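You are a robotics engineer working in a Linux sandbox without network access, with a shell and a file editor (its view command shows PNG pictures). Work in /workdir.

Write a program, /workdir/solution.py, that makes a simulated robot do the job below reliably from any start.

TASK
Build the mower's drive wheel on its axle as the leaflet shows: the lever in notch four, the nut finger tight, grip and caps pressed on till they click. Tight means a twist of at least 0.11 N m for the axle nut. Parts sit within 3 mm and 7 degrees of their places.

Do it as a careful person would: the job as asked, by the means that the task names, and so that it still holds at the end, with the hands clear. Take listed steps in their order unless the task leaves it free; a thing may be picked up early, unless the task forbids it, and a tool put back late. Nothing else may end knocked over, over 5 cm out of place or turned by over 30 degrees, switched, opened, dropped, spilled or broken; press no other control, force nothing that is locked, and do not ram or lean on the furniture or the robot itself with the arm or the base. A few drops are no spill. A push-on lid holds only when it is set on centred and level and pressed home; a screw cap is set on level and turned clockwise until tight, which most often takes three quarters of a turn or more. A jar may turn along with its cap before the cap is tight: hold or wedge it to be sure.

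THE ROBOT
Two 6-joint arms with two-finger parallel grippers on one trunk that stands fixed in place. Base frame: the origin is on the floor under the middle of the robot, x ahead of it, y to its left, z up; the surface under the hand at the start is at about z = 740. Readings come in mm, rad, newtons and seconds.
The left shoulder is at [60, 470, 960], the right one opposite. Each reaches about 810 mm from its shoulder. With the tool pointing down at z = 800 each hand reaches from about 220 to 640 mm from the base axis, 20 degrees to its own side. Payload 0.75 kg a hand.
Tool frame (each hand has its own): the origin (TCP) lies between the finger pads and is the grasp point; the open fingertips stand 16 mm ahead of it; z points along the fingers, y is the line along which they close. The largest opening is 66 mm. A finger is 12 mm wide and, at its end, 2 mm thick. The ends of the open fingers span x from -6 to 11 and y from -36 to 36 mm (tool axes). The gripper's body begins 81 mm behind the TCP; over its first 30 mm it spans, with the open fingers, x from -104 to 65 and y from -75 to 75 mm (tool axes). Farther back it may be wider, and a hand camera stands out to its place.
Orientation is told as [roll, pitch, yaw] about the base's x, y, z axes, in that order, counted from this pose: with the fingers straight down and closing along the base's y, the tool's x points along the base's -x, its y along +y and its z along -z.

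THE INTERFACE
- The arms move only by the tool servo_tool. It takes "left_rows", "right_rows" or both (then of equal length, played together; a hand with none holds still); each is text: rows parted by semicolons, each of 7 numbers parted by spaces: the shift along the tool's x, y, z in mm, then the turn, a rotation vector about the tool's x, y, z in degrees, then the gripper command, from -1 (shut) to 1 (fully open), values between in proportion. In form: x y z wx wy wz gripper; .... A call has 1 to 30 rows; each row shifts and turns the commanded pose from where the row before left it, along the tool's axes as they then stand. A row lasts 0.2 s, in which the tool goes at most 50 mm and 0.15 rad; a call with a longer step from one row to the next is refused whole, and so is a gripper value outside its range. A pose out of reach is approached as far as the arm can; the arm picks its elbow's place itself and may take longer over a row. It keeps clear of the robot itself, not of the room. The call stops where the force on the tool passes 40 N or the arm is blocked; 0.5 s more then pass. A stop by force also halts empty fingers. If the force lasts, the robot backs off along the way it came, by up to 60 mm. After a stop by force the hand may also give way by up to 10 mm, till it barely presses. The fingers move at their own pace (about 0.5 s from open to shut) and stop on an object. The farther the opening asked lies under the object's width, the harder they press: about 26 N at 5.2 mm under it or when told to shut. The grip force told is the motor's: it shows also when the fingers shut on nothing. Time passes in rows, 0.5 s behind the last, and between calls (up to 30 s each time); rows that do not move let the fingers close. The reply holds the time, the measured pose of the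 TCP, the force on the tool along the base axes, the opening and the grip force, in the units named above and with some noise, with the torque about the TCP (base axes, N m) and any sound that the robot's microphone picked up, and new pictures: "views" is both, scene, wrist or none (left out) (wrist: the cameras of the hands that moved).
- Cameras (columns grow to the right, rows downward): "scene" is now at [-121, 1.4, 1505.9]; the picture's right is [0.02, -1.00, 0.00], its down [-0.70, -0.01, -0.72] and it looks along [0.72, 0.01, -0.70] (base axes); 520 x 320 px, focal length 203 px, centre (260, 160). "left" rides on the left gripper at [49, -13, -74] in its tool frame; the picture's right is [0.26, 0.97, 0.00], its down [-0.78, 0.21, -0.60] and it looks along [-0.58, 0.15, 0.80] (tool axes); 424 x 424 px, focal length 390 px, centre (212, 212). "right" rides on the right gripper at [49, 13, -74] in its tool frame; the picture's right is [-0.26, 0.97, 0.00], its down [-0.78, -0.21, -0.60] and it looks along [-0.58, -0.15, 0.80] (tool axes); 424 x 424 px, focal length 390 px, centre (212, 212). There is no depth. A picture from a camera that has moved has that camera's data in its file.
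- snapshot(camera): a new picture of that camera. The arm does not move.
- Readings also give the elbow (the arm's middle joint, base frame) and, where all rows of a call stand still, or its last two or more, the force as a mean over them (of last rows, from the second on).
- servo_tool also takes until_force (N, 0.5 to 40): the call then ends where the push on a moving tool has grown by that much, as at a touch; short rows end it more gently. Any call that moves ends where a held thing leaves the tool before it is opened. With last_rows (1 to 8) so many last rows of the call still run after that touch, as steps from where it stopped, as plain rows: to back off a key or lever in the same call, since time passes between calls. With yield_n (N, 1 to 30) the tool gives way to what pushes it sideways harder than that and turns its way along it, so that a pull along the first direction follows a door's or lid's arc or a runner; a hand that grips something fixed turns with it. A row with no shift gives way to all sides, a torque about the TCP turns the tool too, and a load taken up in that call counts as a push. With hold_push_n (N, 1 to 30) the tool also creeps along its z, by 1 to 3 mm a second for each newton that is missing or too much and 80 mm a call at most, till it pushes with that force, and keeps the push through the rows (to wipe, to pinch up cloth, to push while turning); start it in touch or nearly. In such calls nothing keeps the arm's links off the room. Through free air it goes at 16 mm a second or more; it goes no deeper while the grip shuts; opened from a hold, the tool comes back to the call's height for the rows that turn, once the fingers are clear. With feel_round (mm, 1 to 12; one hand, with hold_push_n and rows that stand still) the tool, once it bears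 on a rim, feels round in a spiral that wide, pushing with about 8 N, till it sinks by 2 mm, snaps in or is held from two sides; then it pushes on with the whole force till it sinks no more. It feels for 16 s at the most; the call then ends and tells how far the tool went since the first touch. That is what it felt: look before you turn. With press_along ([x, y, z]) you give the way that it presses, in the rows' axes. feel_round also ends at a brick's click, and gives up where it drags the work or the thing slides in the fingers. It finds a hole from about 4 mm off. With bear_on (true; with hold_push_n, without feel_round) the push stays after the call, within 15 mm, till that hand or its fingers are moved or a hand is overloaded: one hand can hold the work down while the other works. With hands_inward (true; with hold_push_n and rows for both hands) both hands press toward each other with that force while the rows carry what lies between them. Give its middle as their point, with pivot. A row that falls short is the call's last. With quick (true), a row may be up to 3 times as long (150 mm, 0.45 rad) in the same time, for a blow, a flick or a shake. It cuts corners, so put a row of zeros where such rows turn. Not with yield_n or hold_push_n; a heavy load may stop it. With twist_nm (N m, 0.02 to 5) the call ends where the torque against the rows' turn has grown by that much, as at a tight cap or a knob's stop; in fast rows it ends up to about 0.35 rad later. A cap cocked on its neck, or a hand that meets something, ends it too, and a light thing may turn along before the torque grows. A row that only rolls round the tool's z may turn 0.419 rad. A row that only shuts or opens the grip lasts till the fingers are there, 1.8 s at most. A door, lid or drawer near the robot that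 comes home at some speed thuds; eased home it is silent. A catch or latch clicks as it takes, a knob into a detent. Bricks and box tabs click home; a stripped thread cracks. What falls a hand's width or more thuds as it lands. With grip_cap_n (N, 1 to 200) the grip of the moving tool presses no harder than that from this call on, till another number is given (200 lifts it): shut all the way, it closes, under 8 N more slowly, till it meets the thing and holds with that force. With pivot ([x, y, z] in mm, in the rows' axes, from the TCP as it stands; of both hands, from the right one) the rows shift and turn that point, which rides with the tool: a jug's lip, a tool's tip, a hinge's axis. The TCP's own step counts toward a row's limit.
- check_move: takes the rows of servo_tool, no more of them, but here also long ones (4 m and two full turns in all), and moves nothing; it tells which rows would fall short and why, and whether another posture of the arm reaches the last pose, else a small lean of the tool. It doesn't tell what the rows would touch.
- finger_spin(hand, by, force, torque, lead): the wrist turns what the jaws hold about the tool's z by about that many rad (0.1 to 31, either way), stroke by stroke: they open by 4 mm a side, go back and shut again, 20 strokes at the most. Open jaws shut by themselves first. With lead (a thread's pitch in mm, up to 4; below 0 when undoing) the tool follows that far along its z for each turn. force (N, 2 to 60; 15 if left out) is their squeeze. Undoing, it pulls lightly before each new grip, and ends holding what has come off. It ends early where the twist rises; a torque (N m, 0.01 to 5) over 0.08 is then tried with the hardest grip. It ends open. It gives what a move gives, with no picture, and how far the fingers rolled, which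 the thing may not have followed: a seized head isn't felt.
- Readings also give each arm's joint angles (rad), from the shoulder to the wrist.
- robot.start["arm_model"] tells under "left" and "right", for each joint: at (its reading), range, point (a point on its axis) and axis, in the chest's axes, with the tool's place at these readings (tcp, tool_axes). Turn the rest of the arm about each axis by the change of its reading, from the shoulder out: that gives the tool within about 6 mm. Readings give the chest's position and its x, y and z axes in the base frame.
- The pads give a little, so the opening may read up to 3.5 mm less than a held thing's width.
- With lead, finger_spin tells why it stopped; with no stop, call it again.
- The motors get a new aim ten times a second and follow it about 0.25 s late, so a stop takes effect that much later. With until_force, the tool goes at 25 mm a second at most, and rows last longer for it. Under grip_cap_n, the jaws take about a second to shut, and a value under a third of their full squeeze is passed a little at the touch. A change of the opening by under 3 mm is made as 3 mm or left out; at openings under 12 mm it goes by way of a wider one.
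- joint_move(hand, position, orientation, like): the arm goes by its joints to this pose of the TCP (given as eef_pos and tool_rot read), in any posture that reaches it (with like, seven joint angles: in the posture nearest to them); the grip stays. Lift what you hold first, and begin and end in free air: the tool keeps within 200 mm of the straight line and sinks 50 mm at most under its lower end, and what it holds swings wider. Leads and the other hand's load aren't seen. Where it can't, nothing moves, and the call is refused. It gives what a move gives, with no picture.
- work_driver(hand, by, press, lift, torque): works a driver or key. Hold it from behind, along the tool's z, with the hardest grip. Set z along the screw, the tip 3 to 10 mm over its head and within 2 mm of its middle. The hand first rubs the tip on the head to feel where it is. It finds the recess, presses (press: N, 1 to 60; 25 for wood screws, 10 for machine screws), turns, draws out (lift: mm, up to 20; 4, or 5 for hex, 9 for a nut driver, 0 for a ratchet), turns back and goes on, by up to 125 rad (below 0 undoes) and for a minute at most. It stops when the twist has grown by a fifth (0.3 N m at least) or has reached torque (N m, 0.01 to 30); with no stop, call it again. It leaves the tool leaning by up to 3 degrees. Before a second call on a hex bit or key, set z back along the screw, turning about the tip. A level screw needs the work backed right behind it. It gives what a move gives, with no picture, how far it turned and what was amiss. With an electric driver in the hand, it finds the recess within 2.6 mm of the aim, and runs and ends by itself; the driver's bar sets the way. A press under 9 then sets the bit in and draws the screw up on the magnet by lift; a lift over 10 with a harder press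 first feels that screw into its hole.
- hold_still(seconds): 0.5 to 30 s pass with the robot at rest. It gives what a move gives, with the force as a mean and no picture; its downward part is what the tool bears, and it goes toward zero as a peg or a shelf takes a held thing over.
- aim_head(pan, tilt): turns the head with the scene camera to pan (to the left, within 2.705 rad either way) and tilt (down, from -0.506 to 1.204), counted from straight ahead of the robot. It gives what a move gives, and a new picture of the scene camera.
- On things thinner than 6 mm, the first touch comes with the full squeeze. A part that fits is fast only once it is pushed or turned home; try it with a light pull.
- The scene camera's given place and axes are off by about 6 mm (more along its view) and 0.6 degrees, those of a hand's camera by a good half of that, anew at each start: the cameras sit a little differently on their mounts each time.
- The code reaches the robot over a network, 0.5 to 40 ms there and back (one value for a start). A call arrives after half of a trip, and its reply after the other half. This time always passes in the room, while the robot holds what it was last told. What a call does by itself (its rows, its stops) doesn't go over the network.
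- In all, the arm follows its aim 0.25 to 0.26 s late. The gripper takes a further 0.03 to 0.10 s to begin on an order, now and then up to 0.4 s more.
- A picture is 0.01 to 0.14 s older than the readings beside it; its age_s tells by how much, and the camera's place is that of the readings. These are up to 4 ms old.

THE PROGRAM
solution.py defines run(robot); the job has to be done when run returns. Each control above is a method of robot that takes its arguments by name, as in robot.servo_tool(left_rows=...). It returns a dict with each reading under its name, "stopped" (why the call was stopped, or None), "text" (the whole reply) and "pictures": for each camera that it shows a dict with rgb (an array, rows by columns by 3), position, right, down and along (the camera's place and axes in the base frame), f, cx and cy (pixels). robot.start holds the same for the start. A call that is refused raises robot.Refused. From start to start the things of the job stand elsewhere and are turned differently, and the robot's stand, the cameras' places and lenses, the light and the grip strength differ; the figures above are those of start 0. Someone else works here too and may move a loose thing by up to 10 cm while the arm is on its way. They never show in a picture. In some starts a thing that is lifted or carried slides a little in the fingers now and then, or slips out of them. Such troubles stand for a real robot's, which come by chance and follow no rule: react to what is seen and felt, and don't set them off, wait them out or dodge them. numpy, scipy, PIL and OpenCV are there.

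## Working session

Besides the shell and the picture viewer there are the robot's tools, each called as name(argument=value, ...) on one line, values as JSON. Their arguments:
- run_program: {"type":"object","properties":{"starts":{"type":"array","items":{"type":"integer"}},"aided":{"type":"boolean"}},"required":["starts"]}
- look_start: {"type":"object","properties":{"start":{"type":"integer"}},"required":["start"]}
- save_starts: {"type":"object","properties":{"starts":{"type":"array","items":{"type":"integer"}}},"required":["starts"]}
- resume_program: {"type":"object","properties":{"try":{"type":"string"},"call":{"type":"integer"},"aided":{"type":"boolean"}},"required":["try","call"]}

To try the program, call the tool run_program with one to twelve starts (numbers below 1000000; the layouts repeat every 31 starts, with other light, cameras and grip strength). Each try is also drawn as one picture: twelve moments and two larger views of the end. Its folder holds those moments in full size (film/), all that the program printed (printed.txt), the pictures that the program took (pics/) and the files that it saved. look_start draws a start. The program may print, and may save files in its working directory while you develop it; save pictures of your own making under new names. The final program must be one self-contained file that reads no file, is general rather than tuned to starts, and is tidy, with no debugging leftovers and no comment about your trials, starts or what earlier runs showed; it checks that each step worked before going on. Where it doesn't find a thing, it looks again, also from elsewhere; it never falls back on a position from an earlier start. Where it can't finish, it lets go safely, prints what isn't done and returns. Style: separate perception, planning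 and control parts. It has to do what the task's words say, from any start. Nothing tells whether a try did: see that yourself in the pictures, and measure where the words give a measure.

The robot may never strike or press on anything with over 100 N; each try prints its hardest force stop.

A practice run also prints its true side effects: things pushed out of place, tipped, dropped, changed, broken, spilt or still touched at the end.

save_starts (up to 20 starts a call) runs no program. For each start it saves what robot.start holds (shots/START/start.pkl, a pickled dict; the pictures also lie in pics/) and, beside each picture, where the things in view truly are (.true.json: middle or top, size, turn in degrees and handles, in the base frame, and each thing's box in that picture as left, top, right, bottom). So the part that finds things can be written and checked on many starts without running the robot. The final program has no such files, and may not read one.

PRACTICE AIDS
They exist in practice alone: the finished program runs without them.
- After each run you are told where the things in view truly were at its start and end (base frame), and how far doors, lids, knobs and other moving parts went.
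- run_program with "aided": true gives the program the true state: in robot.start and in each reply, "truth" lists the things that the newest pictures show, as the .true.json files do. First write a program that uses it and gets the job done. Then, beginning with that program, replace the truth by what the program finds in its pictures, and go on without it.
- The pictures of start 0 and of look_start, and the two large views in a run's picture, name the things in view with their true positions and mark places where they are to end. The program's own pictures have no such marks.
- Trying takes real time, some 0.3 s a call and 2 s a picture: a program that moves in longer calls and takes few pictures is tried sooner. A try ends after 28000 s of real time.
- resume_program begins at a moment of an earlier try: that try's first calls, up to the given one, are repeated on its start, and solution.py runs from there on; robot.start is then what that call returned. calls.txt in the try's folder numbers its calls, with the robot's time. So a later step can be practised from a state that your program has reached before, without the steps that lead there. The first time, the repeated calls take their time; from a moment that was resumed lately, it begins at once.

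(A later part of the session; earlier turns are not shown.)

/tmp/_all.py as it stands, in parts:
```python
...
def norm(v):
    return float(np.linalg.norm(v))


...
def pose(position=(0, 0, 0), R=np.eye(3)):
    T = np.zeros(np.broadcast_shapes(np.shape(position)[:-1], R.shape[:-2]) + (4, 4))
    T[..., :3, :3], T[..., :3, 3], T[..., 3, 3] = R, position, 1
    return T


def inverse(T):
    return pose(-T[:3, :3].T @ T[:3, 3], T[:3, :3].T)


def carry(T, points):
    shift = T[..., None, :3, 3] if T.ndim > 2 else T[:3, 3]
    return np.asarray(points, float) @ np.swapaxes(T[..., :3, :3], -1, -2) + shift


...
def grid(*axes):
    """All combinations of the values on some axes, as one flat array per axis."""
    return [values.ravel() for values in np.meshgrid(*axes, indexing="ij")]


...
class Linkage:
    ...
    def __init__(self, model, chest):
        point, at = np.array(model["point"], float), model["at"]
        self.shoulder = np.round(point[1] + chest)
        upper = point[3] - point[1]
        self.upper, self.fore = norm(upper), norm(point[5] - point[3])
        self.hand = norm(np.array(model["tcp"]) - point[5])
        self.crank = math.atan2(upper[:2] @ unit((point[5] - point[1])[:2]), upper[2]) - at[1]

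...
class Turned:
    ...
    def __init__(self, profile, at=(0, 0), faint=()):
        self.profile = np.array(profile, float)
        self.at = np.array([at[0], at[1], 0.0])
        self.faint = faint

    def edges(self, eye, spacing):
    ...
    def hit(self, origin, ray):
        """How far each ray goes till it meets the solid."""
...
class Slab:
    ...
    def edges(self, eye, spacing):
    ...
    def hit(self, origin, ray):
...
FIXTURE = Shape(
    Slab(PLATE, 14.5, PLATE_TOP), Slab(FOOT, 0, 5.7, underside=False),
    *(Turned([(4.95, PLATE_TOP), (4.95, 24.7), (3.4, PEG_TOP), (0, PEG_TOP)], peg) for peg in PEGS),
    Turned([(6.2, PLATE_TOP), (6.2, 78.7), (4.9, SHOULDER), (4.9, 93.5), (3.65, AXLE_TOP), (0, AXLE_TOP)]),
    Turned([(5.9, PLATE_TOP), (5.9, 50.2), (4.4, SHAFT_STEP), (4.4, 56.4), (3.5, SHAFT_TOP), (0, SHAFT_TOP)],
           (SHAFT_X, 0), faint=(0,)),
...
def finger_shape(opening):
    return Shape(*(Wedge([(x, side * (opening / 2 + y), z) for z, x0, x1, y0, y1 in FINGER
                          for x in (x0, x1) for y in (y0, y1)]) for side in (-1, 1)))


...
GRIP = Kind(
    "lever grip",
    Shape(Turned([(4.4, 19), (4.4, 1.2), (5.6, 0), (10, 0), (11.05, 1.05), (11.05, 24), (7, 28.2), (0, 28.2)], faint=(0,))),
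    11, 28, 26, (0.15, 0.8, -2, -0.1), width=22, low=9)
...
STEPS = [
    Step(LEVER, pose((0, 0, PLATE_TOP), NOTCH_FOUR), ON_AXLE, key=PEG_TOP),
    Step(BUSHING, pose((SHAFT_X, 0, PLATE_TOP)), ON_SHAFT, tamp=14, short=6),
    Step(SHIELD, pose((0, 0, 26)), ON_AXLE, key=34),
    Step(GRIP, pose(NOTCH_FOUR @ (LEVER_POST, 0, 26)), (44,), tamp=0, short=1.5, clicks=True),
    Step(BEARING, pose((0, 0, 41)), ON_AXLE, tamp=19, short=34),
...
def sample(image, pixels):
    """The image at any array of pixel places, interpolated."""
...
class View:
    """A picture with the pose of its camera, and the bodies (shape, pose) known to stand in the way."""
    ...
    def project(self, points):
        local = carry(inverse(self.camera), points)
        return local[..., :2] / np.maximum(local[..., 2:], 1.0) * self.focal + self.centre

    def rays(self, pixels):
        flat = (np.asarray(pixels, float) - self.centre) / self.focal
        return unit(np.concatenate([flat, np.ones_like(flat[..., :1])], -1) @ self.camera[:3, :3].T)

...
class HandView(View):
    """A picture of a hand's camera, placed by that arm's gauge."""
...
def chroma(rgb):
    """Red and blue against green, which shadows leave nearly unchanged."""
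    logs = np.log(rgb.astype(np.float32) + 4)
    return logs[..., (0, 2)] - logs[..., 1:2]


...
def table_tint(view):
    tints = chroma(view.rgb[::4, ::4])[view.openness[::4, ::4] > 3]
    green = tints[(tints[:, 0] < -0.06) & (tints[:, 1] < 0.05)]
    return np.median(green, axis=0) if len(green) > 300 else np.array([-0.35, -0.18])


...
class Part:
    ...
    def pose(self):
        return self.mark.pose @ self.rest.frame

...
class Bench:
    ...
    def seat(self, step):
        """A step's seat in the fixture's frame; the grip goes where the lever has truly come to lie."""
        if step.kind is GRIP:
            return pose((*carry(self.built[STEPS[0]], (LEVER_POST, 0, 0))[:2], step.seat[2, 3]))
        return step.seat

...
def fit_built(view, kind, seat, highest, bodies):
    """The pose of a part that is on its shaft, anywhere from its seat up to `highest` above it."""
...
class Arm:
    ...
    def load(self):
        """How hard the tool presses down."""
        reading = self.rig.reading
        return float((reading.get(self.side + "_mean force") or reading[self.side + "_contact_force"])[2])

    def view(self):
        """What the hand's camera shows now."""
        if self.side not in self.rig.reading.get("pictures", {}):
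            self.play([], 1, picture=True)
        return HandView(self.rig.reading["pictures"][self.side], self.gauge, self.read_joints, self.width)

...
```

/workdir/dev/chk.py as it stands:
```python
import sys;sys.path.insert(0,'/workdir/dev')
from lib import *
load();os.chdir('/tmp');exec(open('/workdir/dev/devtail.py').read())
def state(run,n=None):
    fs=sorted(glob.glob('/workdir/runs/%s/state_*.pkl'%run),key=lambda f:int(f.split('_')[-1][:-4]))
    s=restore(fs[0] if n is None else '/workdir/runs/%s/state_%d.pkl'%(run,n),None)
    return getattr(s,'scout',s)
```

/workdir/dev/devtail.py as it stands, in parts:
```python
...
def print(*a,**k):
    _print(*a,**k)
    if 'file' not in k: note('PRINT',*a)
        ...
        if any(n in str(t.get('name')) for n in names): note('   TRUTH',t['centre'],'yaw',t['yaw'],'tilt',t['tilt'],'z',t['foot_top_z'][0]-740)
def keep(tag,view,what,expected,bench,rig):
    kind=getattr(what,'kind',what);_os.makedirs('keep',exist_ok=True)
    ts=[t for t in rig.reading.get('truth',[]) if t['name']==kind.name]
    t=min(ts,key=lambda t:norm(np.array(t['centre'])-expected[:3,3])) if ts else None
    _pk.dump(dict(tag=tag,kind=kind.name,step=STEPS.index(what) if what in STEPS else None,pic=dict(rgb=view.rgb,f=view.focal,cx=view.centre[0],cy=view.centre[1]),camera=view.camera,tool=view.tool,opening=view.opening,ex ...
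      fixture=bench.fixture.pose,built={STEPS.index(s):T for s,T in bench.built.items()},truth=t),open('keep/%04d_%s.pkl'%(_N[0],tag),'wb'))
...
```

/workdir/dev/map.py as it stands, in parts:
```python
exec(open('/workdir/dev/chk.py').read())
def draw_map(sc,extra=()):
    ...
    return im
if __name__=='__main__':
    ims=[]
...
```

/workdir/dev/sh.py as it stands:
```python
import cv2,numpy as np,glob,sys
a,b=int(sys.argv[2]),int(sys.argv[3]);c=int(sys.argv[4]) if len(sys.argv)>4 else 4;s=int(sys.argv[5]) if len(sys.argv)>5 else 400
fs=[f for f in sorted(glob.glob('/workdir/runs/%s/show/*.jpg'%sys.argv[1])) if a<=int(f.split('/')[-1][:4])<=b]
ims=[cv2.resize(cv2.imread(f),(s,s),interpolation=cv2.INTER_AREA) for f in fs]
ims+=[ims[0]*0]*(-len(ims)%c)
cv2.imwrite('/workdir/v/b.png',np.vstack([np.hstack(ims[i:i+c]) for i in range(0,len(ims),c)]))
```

```bash
cd /workdir && cat > dev/neg.py <<'E'
exec(open('/workdir/dev/chk.py').read())
from multiprocessing import Pool
def kept(f):
    d=pickle.load(open(f,'rb'));v=HandView.__new__(HandView);View.__init__(v,d['pic'],d['camera'],[(finger_shape(d['opening']),d['tool'])]);v.tool=d['tool'];v.opening=d['opening']
    return d,v
def tint_of(view,kind,T,bodies):
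    pixels = np.clip(view.project(carry(T, kind.shape.edges(T, view.eye, 3.0)[0])), 0, view.size)
    pixels = np.transpose(grid(*np.linspace(pixels.min(0), pixels.max(0), 24).T));rays=view.rays(pixels)
    depth=kind.shape.hit(T,view.eye,rays);ok=np.isfinite(depth)&(sample(view.openness,pixels)>2)
    for sh,B in bodies: ok&=sh.hit(B,view.eye,rays)>depth-1
    if ok.sum()<10: return np.array([9,9.])
    return chroma(sample(view.rgb,pixels[ok]).mean(0))-table_tint(view)
def one(f):
    d,v=kept(f);i=d['step'];F=d['expected']@inverse(STEPS[i].seat) if STEPS[i].kind is not GRIP else d['fixture']
    if d['truth'] is None or norm(np.array(d['truth']['centre'][:2])-d['expected'][:2,3])>(70 if i==0 else 8): return []
    bodies=[(FIXTURE,F)]+[(STEPS[j].kind.shape,F@T) for j,T in d['built'].items()]
    fit=fit_built(v,STEPS[i].kind,d['expected'],STEPS[i].depth+2,bodies);out=[(i,1,fit.support,fit.count,*tint_of(v,STEPS[i].kind,fit.pose,bodies),f)]
    if fit.pose[2,3]-d['expected'][2,3]<2.5:
        bodies.append((STEPS[i].kind.shape,fit.pose))
        for j in (i+1,i+2):
            if j<len(STEPS) and (j==i+1 or STEPS[j].seat[0,3]!=STEPS[i+1].seat[0,3]):
                s=STEPS[j];fit=fit_built(v,s.kind,F@s.seat,s.depth+2,bodies)
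                if fit.count>30: out.append((j,0,fit.support,fit.count,*tint_of(v,s.kind,fit.pose,bodies),f))
    return out
if __name__=='__main__':
    R=sum(Pool(8).map(one,sorted(glob.glob('/workdir/runs/%s_start*/keep/*_built.pkl'%sys.argv[1]))),[])
    for i,s in enumerate(STEPS):
        for pos in (1,0):
            A=np.array([r[2:6] for r in R if r[0]==i and r[1]==pos])
            if len(A): print('%-14s'%s.kind.name,pos,len(A),'sup',np.percentile(A[:,0],[0,25,50,100]),'red',np.percentile(A[:,2],[0,100]),'blue',np.percentile(A[:,3],[0,100]),s.kind.tint if pos else '')
E
nproc; time python3 dev/neg.py 022
```

```text
2
height lever   1 9 sup [0.6 0.7 0.7 0.7] red [0.2 0.3] blue [0.1 0.2] (0.05, 0.45, -0.1, 0.35)
bronze bushing 1 10 sup [0.7 0.7 0.8 0.8] red [0.5 0.8] blue [-0.6 -0.1] (0.2, 0.8, -1.2, -0.2)
bronze bushing 0 6 sup [0.3 0.3 0.4 0.4] red [0.3 0.9] blue [0.  0.1] 
dust shield    1 23 sup [0.4 0.6 0.6 0.8] red [0.2 0.4] blue [0.1 0.2] (0.05, 0.45, -0.1, 0.35)
dust shield    0 19 sup [0.1 0.2 0.2 0.4] red [0.1 1. ] blue [-0.2  0.2] 
lever grip     1 9 sup [0.6 0.7 0.7 0.8] red [0.3 0.5] blue [-1.4 -0.3] (0.15, 0.8, -2, -0.1)
lever grip     0 1 sup [0.1 0.1 0.1 0.1] red [-0. -0.] blue [0. 0.] 
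ball bearing   1 18 sup [0.4 0.7 0.7 0.8] red [0.4 0.6] blue [0.1 0.2] (0.35, 0.9, -0.1, 0.3)
ball bearing   0 11 sup [0.1 0.2 0.2 0.4] red [0.1 0.6] blue [-0.1  0.2] 
bronze washer  1 10 sup [0.6 0.8 0.8 0.9] red [0.3 0.6] blue [-0.6  0. ] (0.2, 0.8, -1.2, -0.2)
bronze washer  0 12 sup [0.3 0.3 0.4 0.5] red [0.2 0.7] blue [-0.4  0.1] 
spacer sleeve  1 9 sup [0.7 0.7 0.7 0.8] red [0.4 0.5] blue [0.1 0.2] (0, 0.33, -0.1, 0.3)
spacer sleeve  0 19 sup [0.2 0.3 0.3 0.4] red [0.2 0.6] blue [0.  0.2] 
pinion gear    1 9 sup [0.7 0.8 0.9 0.9] red [0.2 0.3] blue [0.1 0.2] (0.05, 0.45, -0.1, 0.35)
pinion gear    0 19 sup [0.2 0.2 0.2 0.3] red [0.3 0.6] blue [-0.5  0.1] 
pinion cap     1 9 sup [0.7 0.7 0.8 0.9] red [-0.3 -0.1] blue [0.6 0.7] (-0.6, 0.2, 0.3, 1.2)
pinion cap     0 9 sup [0.2 0.3 0.3 0.4] red [0.2 0.3] blue [-0.   0.2] 
drive wheel    1 13 sup [0.3 0.4 0.7 0.8] red [0.2 0.3] blue [0.1 0.2] (0.05, 0.45, -0.1, 0.35)
drive wheel    0 18 sup [0.1 0.1 0.2 0.3] red [0.2 0.3] blue [-0.1  0.1] 
ball bearing   1 7 sup [0.6 0.7 0.7 0.8] red [0.5 0.7] blue [0.1 0.2] (0.35, 0.9, -0.1, 0.3)
ball bearing   0 7 sup [0.4 0.4 0.4 0.5] red [0.2 0.3] blue [0.1 0.2] 
steel washer   1 8 sup [0.4 0.5 0.6 0.8] red [0.2 0.4] blue [0.1 0.2] (0.05, 0.45, -0.1, 0.35)
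steel washer   0 6 sup [0.4 0.4 0.4 0.5] red [0.4 0.6] blue [0.1 0.2] 
axle nut       1 18 sup [0.7 0.8 0.8 0.9] red [0.3 0.4] blue [-0.5  0. ] (0.2, 0.8, -1.2, -0.2)
axle nut       0 6 sup [0.2 0.3 0.3 0.4] red [0.2 0.3] blue [0.1 0.2] 
hub cap        1 5 sup [0.8 0.9 0.9 0.9] red [1.  1.5] blue [0.1 0.2] (0.7, 3, -0.4, 0.5)
hub cap        0 18 sup [0.2 0.2 0.2 0.3] red [0.3 0.3] blue [0.1 0.2] 
real	0m59.774s
user	1m56.847s
sys	0m0.398s
```

```bash
cd /workdir && cat > dev/neg2.py <<'E'
exec(open('/workdir/dev/neg.py').read().split("if __name__")[0])
def tint_of(view,kind,T,bodies):
    pixels = np.clip(view.project(carry(T, kind.shape.edges(T, view.eye, 3.0)[0])), 0, view.size)
    pixels = np.transpose(grid(*np.linspace(pixels.min(0), pixels.max(0), 24).T));rays=view.rays(pixels)
    depth=kind.shape.hit(T,view.eye,rays);ok=np.isfinite(depth)&(sample(view.openness,pixels)>2)
    for sh,B in bodies: ok&=sh.hit(B,view.eye,rays)>depth-1
    c=sample(view.rgb,pixels[ok])
    return (chroma(c.mean(0))-table_tint(view))[0], np.mean(chroma(c)[:,0]-table_tint(view)[0]>0.7)
fs=[f for f in sorted(glob.glob('/workdir/runs/022_start*/keep/*_built.pkl')) if pickle.load(open(f,'rb'))['step'] in (9,10,11)]
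np.set_printoptions(precision=2)
R=sum(Pool(2).map(one,fs),[])
for i in (9,10,11):
    for pos in (1,0):
        print(i,pos,' | '.join('%s:%s %.2f %.2f %.2f'%(r[6].split('start')[1].split('/')[0],r[6][-14:-10],r[2],r[4],r[5]) for r in R if r[0]==i and r[1]==pos))
E
python3 dev/neg2.py; grep -A1 "built drive" runs/022_start10/notes.txt | cut -c1-110; python3 dev/sh.py 022_start10 452 467 4 400
```

```text
9 1 0:0489 0.83 0.27 0.00 | 1:0459 0.80 0.22 0.00 | 10:0452 0.33 0.21 0.00 | 10:0453 0.35 0.23 0.00 | 10:0455 0.37 0.23 0.01 | 10:0457 0.33 0.21 0.00 | 10:0458 0.33 0.23 0.00 | 10:0459 0.59 0.25 0.00 | 10:0483 0.83 0.23 0.00 | 17:0637 0.82 0.27 0.00 | 5:0541 0.81 0.28 0.00 | 6:0527 0.67 0.25 0.00 | 7:0554 0.77 0.27 0.00
9 0 
10 1 0:0565 0.70 0.52 0.33 | 1:0504 0.72 0.64 0.39 | 10:0533 0.77 0.46 0.30 | 17:0691 0.61 0.58 0.38 | 5:0598 0.69 0.49 0.25 | 5:0629 0.70 0.69 0.41 | 7:0620 0.72 0.61 0.36
10 0 0:0489 0.42 0.27 0.00 | 1:0459 0.40 0.23 0.00 | 10:0483 0.51 0.24 0.00 | 17:0637 0.53 0.27 0.00 | 5:0541 0.44 0.28 0.00 | 6:0527 0.39 0.26 0.00 | 7:0554 0.41 0.27 0.00
11 1 0:0594 0.75 0.31 0.04 | 1:0532 0.77 0.24 0.00 | 10:0564 0.44 0.40 0.19 | 10:0565 0.37 0.27 0.06 | 10:0567 0.51 0.36 0.06 | 17:0719 0.85 0.30 0.02 | 5:0660 0.65 0.29 0.00 | 7:0649 0.64 0.29 0.00
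11 0 0:0565 0.44 0.49 0.27 | 1:0504 0.46 0.63 0.37 | 10:0533 0.43 0.44 0.23 | 17:0691 0.40 0.63 0.39 | 5:0629 0.45 0.64 0.37 | 7:0620 0.40 0.59 0.34
 452   built drive wheel 0.33 487 [-0.1 -0.3  6.6 -0.8 -0.9 -0. ]
 452    TRUTH [500.0, -115.0, 801.0] yaw -119.0 tilt 8 z 19.0
--
 453   built drive wheel 0.35 490 [ 0.5 -0.4  6.8  0.7  0.7 -0.1]
 453    TRUTH [500.0, -115.0, 801.0] yaw -119.0 tilt 8 z 19.0
--
 455   built drive wheel 0.37 479 [-0.6 -0.2 11.4  1.2  0.6  0.7]
 455    TRUTH [500.0, -115.0, 801.0] yaw -119.0 tilt 8 z 19.0
--
 457   built drive wheel 0.33 492 [-0.1  0.2  5.9 -0.4  0.9 -0. ]
 457    TRUTH [500.0, -115.0, 801.0] yaw -119.0 tilt 8 z 19.0
--
 458   built drive wheel 0.33 496 [ 0.6 -0.2  7.3 -0.1  0.  -0. ]
 458    TRUTH [500.0, -115.0, 801.0] yaw -119.0 tilt 8 z 19.0
--
 459   built drive wheel 0.59 527 [ 0.1 -0.4  6.9  2.2  1.9  0.3]
 459    TRUTH [500.0, -115.0, 801.0] yaw -119.0 tilt 8 z 19.0
--
 483   built drive wheel 0.83 476 [-0.2 -0.4  0.8 -0.2 -0.3  0. ]
 483    TRUTH [500.0, -115.0, 794.0] yaw -118.0 tilt 0 z 30.0
```

View /workdir/v/b.png

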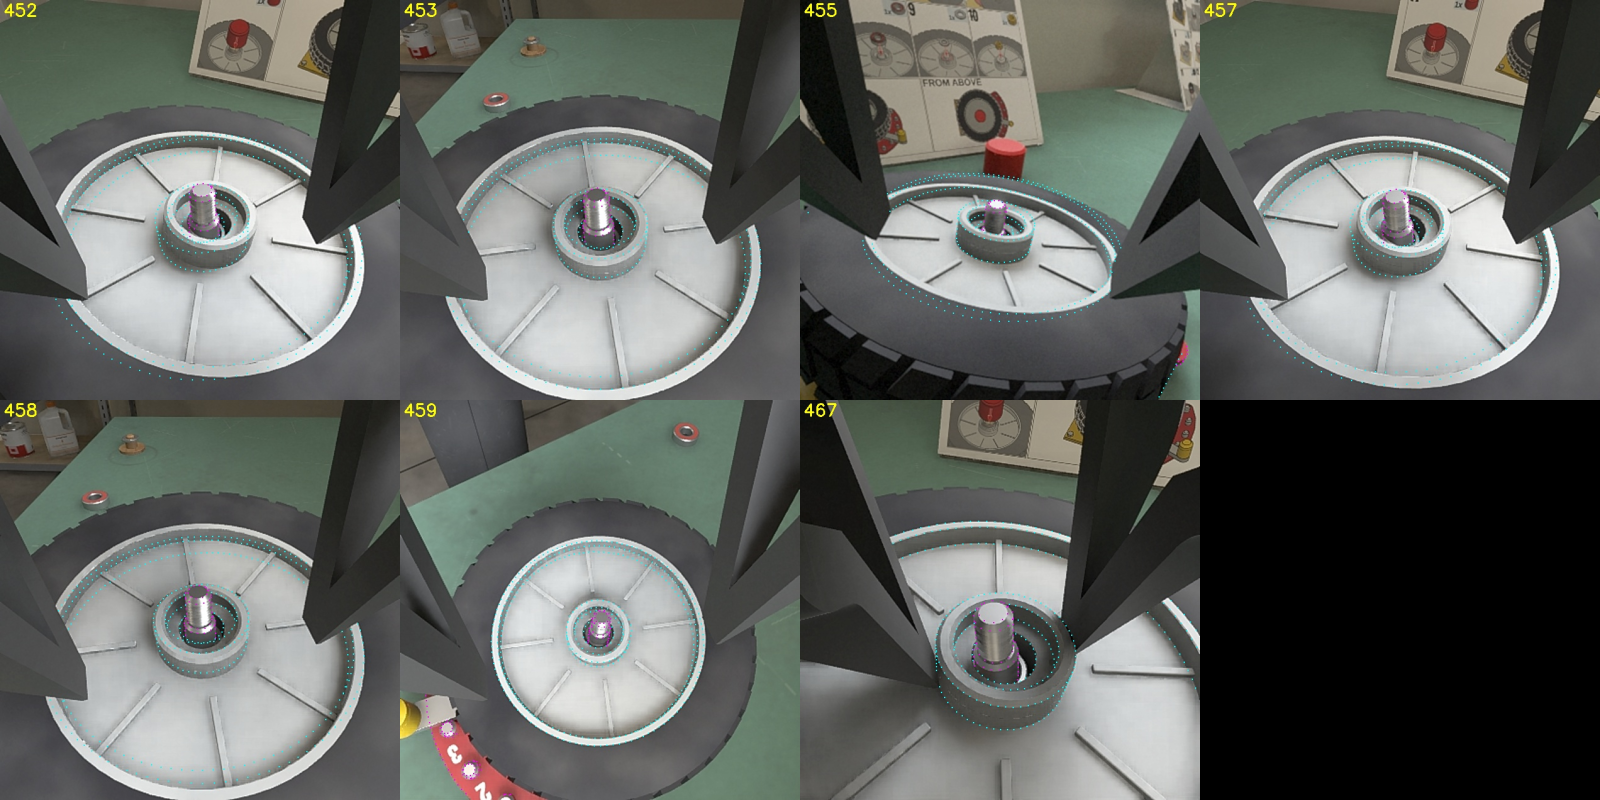

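```bash
cd /workdir && wc -l src/*.py dev/*.py && cat src/00_head.py src/05_kin.py
```

```text
   114 src/00_head.py
    53 src/05_kin.py
   161 src/10_solids.py
    51 src/12_bulk.py
   192 src/14_things.py
   192 src/20_fit.py
   123 src/25_calib.py
   167 src/30_find.py
   153 src/35_bench.py
   126 src/40_plan.py
   267 src/45_grasp.py
   215 src/50_arm.py
   138 src/60_scout.py
   482 src/70_job.py
    14 dev/an1.py
    14 dev/an2.py
   100 dev/base.py
     7 dev/chk.py
    21 dev/data9.py
    19 dev/det.py
    94 dev/devtail.py
    32 dev/ds.py
    53 dev/err1.py
    22 dev/err2.py
    34 dev/exp1.py
    44 dev/exp2.py
    25 dev/grav.py
    13 dev/grid.py
    32 dev/lead.py
    15 dev/lead2.py
    18 dev/lead3.py
     8 dev/lg.py
    38 dev/lib.py
    20 dev/map.py
    67 dev/mb.py
    24 dev/mb2.py
    71 dev/mb3.py
    39 dev/mb4.py
    17 dev/mbf.py
    75 dev/mbp.py
    14 dev/names.py
    30 dev/neg.py
    14 dev/neg2.py
     1 dev/opt.py
    16 dev/ortho.py
    13 dev/sc.py
     6 dev/sh.py
    11 dev/st.py
    19 dev/stiff.py
    16 dev/stiff2.py
     8 dev/t1.py
     6 dev/t2.py
    13 dev/t3.py
    20 dev/t4.py
    15 dev/t5.py
    23 dev/tri.py
    16 dev/wl.py
  3591 total
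"""Builds the mower's drive wheel on its axle, step by step as the leaflet shows.

Units are mm, rad and N. Poses are 4 x 4 matrices. The parts of this file:
geometry, shapes, perception, planning, control, and the job itself.
"""
import math
import re
from contextlib import suppress
from dataclasses import dataclass, field, replace
from functools import cache, cached_property, partial

import cv2
import numpy as np
from scipy.linalg import block_diag
from scipy.spatial import ConvexHull, cKDTree

TABLE = 740.0
TURN = 2 * math.pi
UP = np.array([0.0, 0.0, 1.0])
HANDS = ("left", "right")


# ====================================================================== geometry

def norm(v):
    return float(np.linalg.norm(v))


def unit(v):
    v = np.asarray(v, float)
    return v / np.maximum(np.linalg.norm(v, axis=-1, keepdims=True), 1e-12)


def wrap(angle, period=TURN):
    return (angle + period / 2) % period - period / 2


def rotation(vector):
    return cv2.Rodrigues(np.array(vector, float))[0]


def rotvec(R):
    skew = np.array([R[2, 1] - R[1, 2], R[0, 2] - R[2, 0], R[1, 0] - R[0, 1]]) / 2
    sine, cosine = norm(skew), (np.trace(R) - 1) / 2
    if sine < 1e-4 and cosine < 0:
        return cv2.Rodrigues(np.ascontiguousarray(R))[0].ravel()
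    return skew * (math.atan2(sine, cosine) / sine if sine > 1e-12 else 1.0)


def turn_about(axis, angle):
    """Rotations about a coordinate axis, for one angle or an array of them."""
    i, j = (axis + 1) % 3, (axis + 2) % 3
    R = np.zeros(np.shape(angle) + (3, 3))
    R[..., axis, axis] = 1
    R[..., i, i] = R[..., j, j] = np.cos(angle)
    R[..., j, i] = np.sin(angle)
    R[..., i, j] = -R[..., j, i]
    return R


turn_x, turn_y, turn_z = (partial(turn_about, axis) for axis in range(3))


def pose(position=(0, 0, 0), R=np.eye(3)):
    T = np.zeros(np.broadcast_shapes(np.shape(position)[:-1], R.shape[:-2]) + (4, 4))
    T[..., :3, :3], T[..., :3, 3], T[..., 3, 3] = R, position, 1
    return T


def inverse(T):
    return pose(-T[:3, :3].T @ T[:3, 3], T[:3, :3].T)


def carry(T, points):
    shift = T[..., None, :3, 3] if T.ndim > 2 else T[:3, 3]
    return np.asarray(points, float) @ np.swapaxes(T[..., :3, :3], -1, -2) + shift


def nudged(T, step):
    """T shifted by step[:3] and turned about its own origin by step[3:]."""
    return pose(T[:3, 3] + step[:3], rotation(step[3:]) @ T[:3, :3])


def offset(T, origin):
    """The step that takes the pose origin to T."""
    return np.r_[T[:3, 3] - origin[:3, 3], rotvec(T[:3, :3] @ origin[:3, :3].T)]


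def shifted(T, shift):
    return pose(T[..., :3, 3] + shift, T[..., :3, :3])


def heading(T):
    return math.atan2(T[1, 0], T[0, 0])


def angle_between(a, b):
    return math.acos(min(1.0, max(-1.0, float(unit(a) @ unit(b)))))


def swing(a, b):
    """The shortest rotation that takes direction a to direction b."""
    return rotation(unit(np.cross(a, b)) * angle_between(a, b))


def arc(radius, first, last, count, centre=(0, 0)):
    angles = np.radians(np.linspace(first, last, count))
    return np.c_[np.cos(angles), np.sin(angles)] * radius + centre



def grid(*axes):
    """All combinations of the values on some axes, as one flat array per axis."""
    return [values.ravel() for values in np.meshgrid(*axes, indexing="ij")]


def tool_axes(yaw, lean=0.0):
    """Fingers down, closing level; `lean` swings the fingertips toward the heading `yaw`."""
    return turn_z(yaw) @ turn_y(math.pi - lean)


class Linkage:
    """Kinematics of one arm: yaw, two pitch joints and a roll-pitch-roll wrist. Zero points straight up."""

    def __init__(self, model, chest):
        point, at = np.array(model["point"], float), model["at"]
        self.shoulder = np.round(point[1] + chest)
        upper = point[3] - point[1]
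        self.upper, self.fore = norm(upper), norm(point[5] - point[3])
        self.hand = norm(np.array(model["tcp"]) - point[5])
        self.crank = math.atan2(upper[:2] @ unit((point[5] - point[1])[:2]), upper[2]) - at[1]

    def chain(self, q):
        """The tool's pose, and a point on each joint's axis with that axis."""
        q = np.moveaxis(q, -1, 0)
        base = turn_z(q[0])
        fore = base @ turn_y(q[1] + q[2])
        rolled = fore @ turn_z(q[3])
        R = rolled @ turn_y(q[4]) @ turn_z(q[5])
        elbow = self.shoulder + (base @ turn_y(q[1] + self.crank))[..., 2] * self.upper
        wrist = elbow + fore[..., 2] * self.fore
        points = self.shoulder, self.shoulder, elbow, wrist, wrist, wrist
        axes = UP, base[..., 1], base[..., 1], fore[..., 2], rolled[..., 1], R[..., 2]
        return pose(wrist + R[..., 2] * self.hand, R), points, axes

    def tool(self, q):
        return self.chain(q)[0]

    def rates(self, q, point=None):
        """How a point that rides with the tool shifts and turns with each joint."""
        T, points, axes = self.chain(q)
        point = T[:3, 3] if point is None else point
        return np.vstack([np.cross(axes, point - np.array(points)).T, np.transpose(axes)])

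    def joints(self, T, least_bend=0.0):
        """The joint angles for tool poses; beyond reach, those of the arm with the least bend of its elbow."""
        x, y, z = np.moveaxis(T[..., :3, 3] - T[..., :3, 2] * self.hand - self.shoulder, -1, 0)
        out, yaw = np.hypot(x, y), np.arctan2(y, x)
        cosine = (out * out + z * z - self.upper ** 2 - self.fore ** 2) / (2 * self.upper * self.fore)
        bend = np.arccos(np.clip(cosine, -1, math.cos(least_bend)))
        raised = np.arctan2(out, z) - np.arctan2(self.fore * np.sin(bend), self.upper + self.fore * np.cos(bend))
        M = turn_y(-raised - bend) @ turn_z(-yaw) @ T[..., :3, :3]
        return np.stack([yaw, raised - self.crank, bend + self.crank, np.arctan2(M[..., 1, 2], M[..., 0, 2]),
                         np.arccos(np.clip(M[..., 2, 2], -1, 1)), np.arctan2(M[..., 2, 1], -M[..., 2, 0])], -1)

    def bearing(self, point):
        return math.atan2(point[1] - self.shoulder[1], point[0] - self.shoulder[0])
```

```bash
cd /workdir && cat src/14_things.py src/12_bulk.py
```

```text
# ====================================================================== the things of the job

# The fixture's frame: origin on the table under the axle, x toward the middle notch.
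PLATE_TOP, PEG_TOP, SHAFT_STEP, SHAFT_TOP, SHOULDER, AXLE_TOP, SHAFT_X = 18.0, 27.1, 51.6, 57.6, 80.0, 95.2, -42.0
PLATE = np.vstack([arc(119.8, -33.7, 33.7, 9), arc(14.0, 42.2, 114.5, 6, (78.4, 71.0)),
                   arc(25.9, 114.5, 245.5, 13, (-48.1, 0)), arc(14.0, -114.5, -42.2, 6, (78.4, -71.0))])
FOOT = oblong(-91.9, 52.2, -61.9, 61.9)
PEGS = arc(107.9, -40, 40, 6)
FIXTURE = Shape(
    Slab(PLATE, 14.5, PLATE_TOP), Slab(FOOT, 0, 5.7, underside=False),
    *(Turned([(4.95, PLATE_TOP), (4.95, 24.7), (3.4, PEG_TOP), (0, PEG_TOP)], peg) for peg in PEGS),
    Turned([(6.2, PLATE_TOP), (6.2, 78.7), (4.9, SHOULDER), (4.9, 93.5), (3.65, AXLE_TOP), (0, AXLE_TOP)]),
    Turned([(5.9, PLATE_TOP), (5.9, 50.2), (4.4, SHAFT_STEP), (4.4, 56.4), (3.5, SHAFT_TOP), (0, SHAFT_TOP)],
           (SHAFT_X, 0), faint=(0,)),
    Turned([(13.7, PLATE_TOP), (13.7, 25.5), (10.5, 25.5), (10.5, PLATE_TOP)], (SHAFT_X, 0), faint=(3,)))
FIXTURE_BULK = [Block(PLATE, PLATE_TOP), Block(FOOT, 10), Round(6.3, AXLE_TOP), Round(6, SHAFT_TOP, (SHAFT_X, 0)),
                Round(13.8, 25.5, (SHAFT_X, 0)), *(Round(5, PEG_TOP, peg) for peg in PEGS)]
# Beside the fixture stand the leaflet's board and, far to the right, the things of another job.
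SURROUNDINGS = [Block(oblong(-230, 230, 275, 450), 275), Block(oblong(620, 1200, -250, 450), 90)]
OWN_STAND = [Block(oblong(-300, 187, -650, 650), 836), Round(65, 1020, (60, 470)), Round(65, 1020, (60, -470))]

OPENING = 66.0
# Cross sections of a finger in the tool's frame: z, the span of x, and the span of y outside the opening.
FINGER = ((16.3, -1.9, 8.2, 0, 1.8), (-40, -21.6, 19.6, 5.2, 25.7), (-50, -25, 23.5, 6, 27), (-62, -25, 23.5, 7, 27))


def finger_shape(opening):
    return Shape(*(Wedge([(x, side * (opening / 2 + y), z) for z, x0, x1, y0, y1 in FINGER
                          for x in (x0, x1) for y in (y0, y1)]) for side in (-1, 1)))


@dataclass(eq=False)
class Kind:
    """A kind of part. Its frame has the origin in the middle of its underside as built in, and z along its bore."""
    name: str
    shape: Shape
    radius: float
    height: float
    level: float              # the height of the edges that show best from above
    tint: tuple               # least and most red, least and most blue, against the table's colour
    width: float              # across the place where it is held
    low: float                # how far down the fingertips may come
    at: float = 0.0           # where along x it is held
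    sides: int = 0            # from how many sides it can be held; 0 for any
    period: float = 0.0       # the least turn about z after which it looks the same; 0 if it is round
    reversible: bool = False
    bulk: list = None

    def __post_init__(self):
        self.bulk = self.bulk or [Round(self.radius, self.height)]

    @property
    def keyed(self):
        return self.period == TURN


@dataclass(eq=False)
class Rest:
    """A way for a part to lie on the table: `frame` is its pose above a point of the table."""
    kind: Kind
    frame: np.ndarray
    shape: Shape
    level: float
    period: float
    bulk: list
    stays: bool = False       # the bulk is a stand's, which stays when the part is taken


def ring(radius, bore, height, chamfer=0.0):
    top = [(radius, height), (bore, height)]
    if chamfer:
        top = [(radius, height - chamfer), (radius - chamfer, height), (bore + chamfer, height), (bore, height - chamfer)]
    return Shape(Turned([(radius, 0), *top, (bore, 0), (radius, 0)], faint=(len(top) + 2,)))


def teeth(count, flank):
    tooth = np.array([(r, -half) for r, half in flank] + list(flank[::-1]))
    return np.vstack([tooth @ turn_z(TURN * i / count)[:2, :2].T for i in range(count)])


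GREY, BRASS = (0.05, 0.45, -0.1, 0.35), (0.2, 0.8, -1.2, -0.2)
LEVER_POST, LEVER_THICKNESS = 133.3, 7.6
LEVER = Kind(
    "height lever",
    Shape(Slab(np.vstack([arc(14.05, 40, 320, 17), arc(9.05, -90, 90, 9, (133.7, 0))]), 0, LEVER_THICKNESS, [(0, 0, 6.5)]),
          Turned([(4.4, LEVER_THICKNESS), (4.4, 24.9), (3.6, 25.7), (0, 25.7)], (LEVER_POST, 0))),
    143, 26, 7.6, GREY, width=18.1, low=1.0, at=20, sides=2, period=TURN,
    bulk=[Round(14, 7.6), Block(oblong(0, 143, -9, 9), 7.6), Round(4.5, 26, (LEVER_POST, 0))])
LEVER_BY_POST = replace(LEVER, width=8.8, low=11, at=LEVER_POST, sides=0)
BUSHING = Kind("bronze bushing", ring(9.87, 6.17, 15.9, 0.7), 10, 16, 16, BRASS, width=20, low=8.5, reversible=True)
SHIELD = Kind(
    "dust shield",
    Shape(Slab(arc(57.1, 0, 352.5, 48), 0, 2, [(SHAFT_X, 0, 10.45), (0, 0, 6.55)]),
          Turned([(10.65, 2), (10.65, 14.6), (6.55, 14.6), (6.55, 0)], faint=(3,))),
    57, 15, 2, GREY, width=21.5, low=4.5, period=TURN, bulk=[Round(57, 2), Round(10.8, 15)])
GRIP = Kind(
    "lever grip",
    Shape(Turned([(4.4, 19), (4.4, 1.2), (5.6, 0), (10, 0), (11.05, 1.05), (11.05, 24), (7, 28.2), (0, 28.2)], faint=(0,))),
    11, 28, 26, (0.15, 0.8, -2, -0.1), width=22, low=9)
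BEARING = Kind(
    "ball bearing",
    Shape(Turned([(13.8, 0), (13.8, 8.5), (11.9, 8.5), (8.85, 8.5), (6.55, 8.5), (6.55, 0), (13.8, 0)], faint=(6,))),
    14, 8.7, 8.5, (0.35, 0.9, -0.1, 0.3), width=28, low=3.5, reversible=True)
BRONZE_WASHER = Kind("bronze washer", ring(11.85, 6.45, 2.9), 12, 3, 3, BRASS, width=24, low=-1.5, reversible=True)
SLEEVE = Kind("spacer sleeve", ring(8.4, 6.45, 19.7), 8.5, 20, 20, (0, 0.33, -0.1, 0.3), width=17, low=9, reversible=True)
GEAR = Kind(
    "pinion gear", Shape(Slab(teeth(14, [(11.3, 1.3), (13.85, 1.25), (15.6, 0.45)]), 0, 13.9, [(0, 0, 6.2)])),
    15.7, 14, 14, GREY, width=31, low=4, period=TURN / 14, reversible=True)
PINION_CAP = Kind(
    "pinion cap", Shape(Turned([(4.5, 6), (4.5, 0), (8.5, 0), (8.5, 7.4), (7.85, 8.5), (0, 8.5)], faint=(0,))),
    8.5, 8.4, 8, (-0.6, 0.2, 0.3, 1.2), width=17, low=1.8)
WHEEL = Kind(
    "drive wheel",
    Shape(Turned([(87, 0), (93, 6), (93, 34), (87, 41), (61.5, 41), (58, 41), (58, 33), (18.65, 33), (18.65, 45),
                  (14.1, 45), (14.1, 39), (8.9, 39), (8.9, 0)], faint=(0, 1, 2, 3, 12))),
    94, 46, 41, GREY, width=37.3, low=37, bulk=[Round(94, 42, inner=57), Round(94, 35), Round(18.7, 45.5)])
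STEEL_WASHER = Kind("steel washer", ring(10.75, 5.65, 2.25), 11, 2.3, 2, GREY, width=22, low=-1, reversible=True)
NUT = Kind("axle nut", Shape(Slab(arc(9.6, 0, 300, 6), 0, 9.8, [(0, 0, 5.25)])), 9.8, 10, 10, BRASS,
           width=17, low=2.5, sides=6, period=TURN / 6, reversible=True)
HUB_CAP = Kind(
    "hub cap", Shape(Turned([(19, 30), (19, 0), (22.9, 0), (22.9, 33.6), (19.9, 36.7), (0, 36.7)], faint=(0,))),
    23, 37, 35, (0.7, 3, -0.4, 0.5), width=46, low=17)


@cache
def upright(kind):
    return Rest(kind, np.eye(4), kind.shape, kind.level, kind.period, kind.bulk)


@cache
def on_side(kind):
    frame = pose((-kind.height / 2, 0, kind.radius), turn_y(math.pi / 2))
    bulk = [Block(oblong(-kind.height / 2, kind.height / 2, -kind.radius, kind.radius), 2 * kind.radius)]
    return Rest(kind, frame, Shape(*kind.shape.solids, frame=frame), kind.radius + 2, TURN, bulk)


def on_stand(kind, neck, peg):
    seat = 14.0
    stand = Turned([(16.9, -seat), (16.9, 3.3 - seat), (neck, 3.3 - seat), (neck, 0), (peg, 0), (peg, 3.7),
                    (peg - 1.05, 5), (0, 5)], faint=(4,))
    frame = pose(seat * UP)
    return Rest(kind, frame, Shape(stand, *kind.shape.solids, frame=frame), seat + kind.height, 0.0,
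                [Round(17, 3.5), Round(neck, seat + 5)], stays=True)


LAID_OUT = [upright(kind) for kind in (WHEEL, SHIELD, LEVER, HUB_CAP, BEARING, GEAR, BUSHING, SLEEVE, PINION_CAP, NUT)]
LAID_OUT += [on_side(GRIP), on_stand(BRONZE_WASHER, 8.1, 5.65), on_stand(STEEL_WASHER, 7.45, 4.7)]


def ways_to_lie(kinds):
    """How parts may lie that have been moved or have fallen."""
    rests = [rest for rest in LAID_OUT if rest.kind in kinds]
    rests += [upright(kind) for kind in (GRIP, BRONZE_WASHER, STEEL_WASHER) if kind in kinds]
    return rests + [on_side(kind) for kind in (BUSHING, SLEEVE, HUB_CAP) if kind in kinds]


@dataclass(eq=False)
class Step:
    """One part of the leaflet, with its seat in the fixture's frame."""
    kind: Kind
    seat: np.ndarray
    ledges: tuple             # the heights of its underside at which it meets something unless it is well centred
    key: float = None         # the height at which it meets something unless it is turned right
    tamp: float = None        # the opening with which the fingertips press it home
    short: float = 0.0        # how far above its seat the fingers let it go
    clicks: bool = False

    @property
    def depth(self):
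        return self.ledges[0] - self.seat[2, 3]


NOTCH_FOUR = turn_z(math.radians(-16))
ON_AXLE, ON_SHAFT = (AXLE_TOP, SHOULDER), (SHAFT_TOP, SHAFT_STEP)
STEPS = [
    Step(LEVER, pose((0, 0, PLATE_TOP), NOTCH_FOUR), ON_AXLE, key=PEG_TOP),
    Step(BUSHING, pose((SHAFT_X, 0, PLATE_TOP)), ON_SHAFT, tamp=14, short=6),
    Step(SHIELD, pose((0, 0, 26)), ON_AXLE, key=34),
    Step(GRIP, pose(NOTCH_FOUR @ (LEVER_POST, 0, 26)), (44,), tamp=0, short=1.5, clicks=True),
    Step(BEARING, pose((0, 0, 41)), ON_AXLE, tamp=19, short=34),
    Step(BRONZE_WASHER, pose((SHAFT_X, 0, 34)), ON_SHAFT, short=1),
    Step(SLEEVE, pose((0, 0, 50)), ON_AXLE, short=1),
    Step(GEAR, pose((SHAFT_X, 0, 37)), ON_SHAFT),
    Step(PINION_CAP, pose((SHAFT_X, 0, SHAFT_STEP)), (SHAFT_TOP,), tamp=0, short=1.5, clicks=True),
    Step(WHEEL, pose((0, 0, 30.3)), (AXLE_TOP, 70), key=45),
    Step(BEARING, pose((0, 0, 70)), ON_AXLE, tamp=18, short=5),
    Step(STEEL_WASHER, pose((0, 0, 80)), (AXLE_TOP,), short=3),
    Step(NUT, pose((0, 0, 82)), (AXLE_TOP,)),
    Step(HUB_CAP, pose((0, 0, 64)), (75,), tamp=0, short=2, clicks=True),
]


class Round:
    """The room that an upright disc or ring takes, from the table up to `top`."""

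    def __init__(self, radius, top, at=(0, 0), inner=-math.inf):
        self.radius, self.top, self.at, self.inner = radius, top, np.array(at, float), inner

    def placed(self, T):
        at = carry(T, [*self.at, self.top])
        return Round(self.radius, at[2], at[:2], self.inner)

    def gaps(self, points):
        out = np.hypot(points[..., 0] - self.at[0], points[..., 1] - self.at[1])
        return np.maximum(np.maximum(out - self.radius, self.inner - out), points[..., 2] - self.top)


class Block:
    """The room that a convex outline takes, from the table up to `top`."""

    def __init__(self, corners, top):
        self.corners, self.top = np.array(corners, float), top
        self.at = self.corners.mean(0)
        self.radius = float(np.linalg.norm(self.corners - self.at, axis=1).max())
        self.sides = ConvexHull(self.corners).equations

    def placed(self, T):
        corners = carry(T, np.c_[self.corners, np.full(len(self.corners), self.top)])
        return Block(corners[:, :2], corners[:, 2].max())

    def gaps(self, points):
        out = (points[..., :2] @ self.sides[:, :2].T + self.sides[:, 2]).max(-1)
        return np.maximum(out, points[..., 2] - self.top)


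def oblong(x0, x1, y0, y1):
    return [(x0, y0), (x1, y0), (x1, y1), (x0, y1)]


def footprint(bulks, margin, spacing):
    """Points of the plane z = 0 that cover some bulks, widened by a margin."""
    points = []
    for bulk in bulks:
        if isinstance(bulk, Round):
            for radius in np.arange(bulk.radius + margin, 0, -spacing):
                points.append(arc(radius, 0, 360, 2 + math.ceil(TURN * radius / spacing), bulk.at)[1:])
        else:
            low, high = bulk.corners.min(0) - margin, bulk.corners.max(0) + margin
            points.append(np.transpose(grid(*(np.linspace(a, b, 1 + math.ceil((b - a) / spacing))
                                              for a, b in zip(low, high)))))
    return np.pad(np.vstack(points), ((0, 0), (0, 1)))
```

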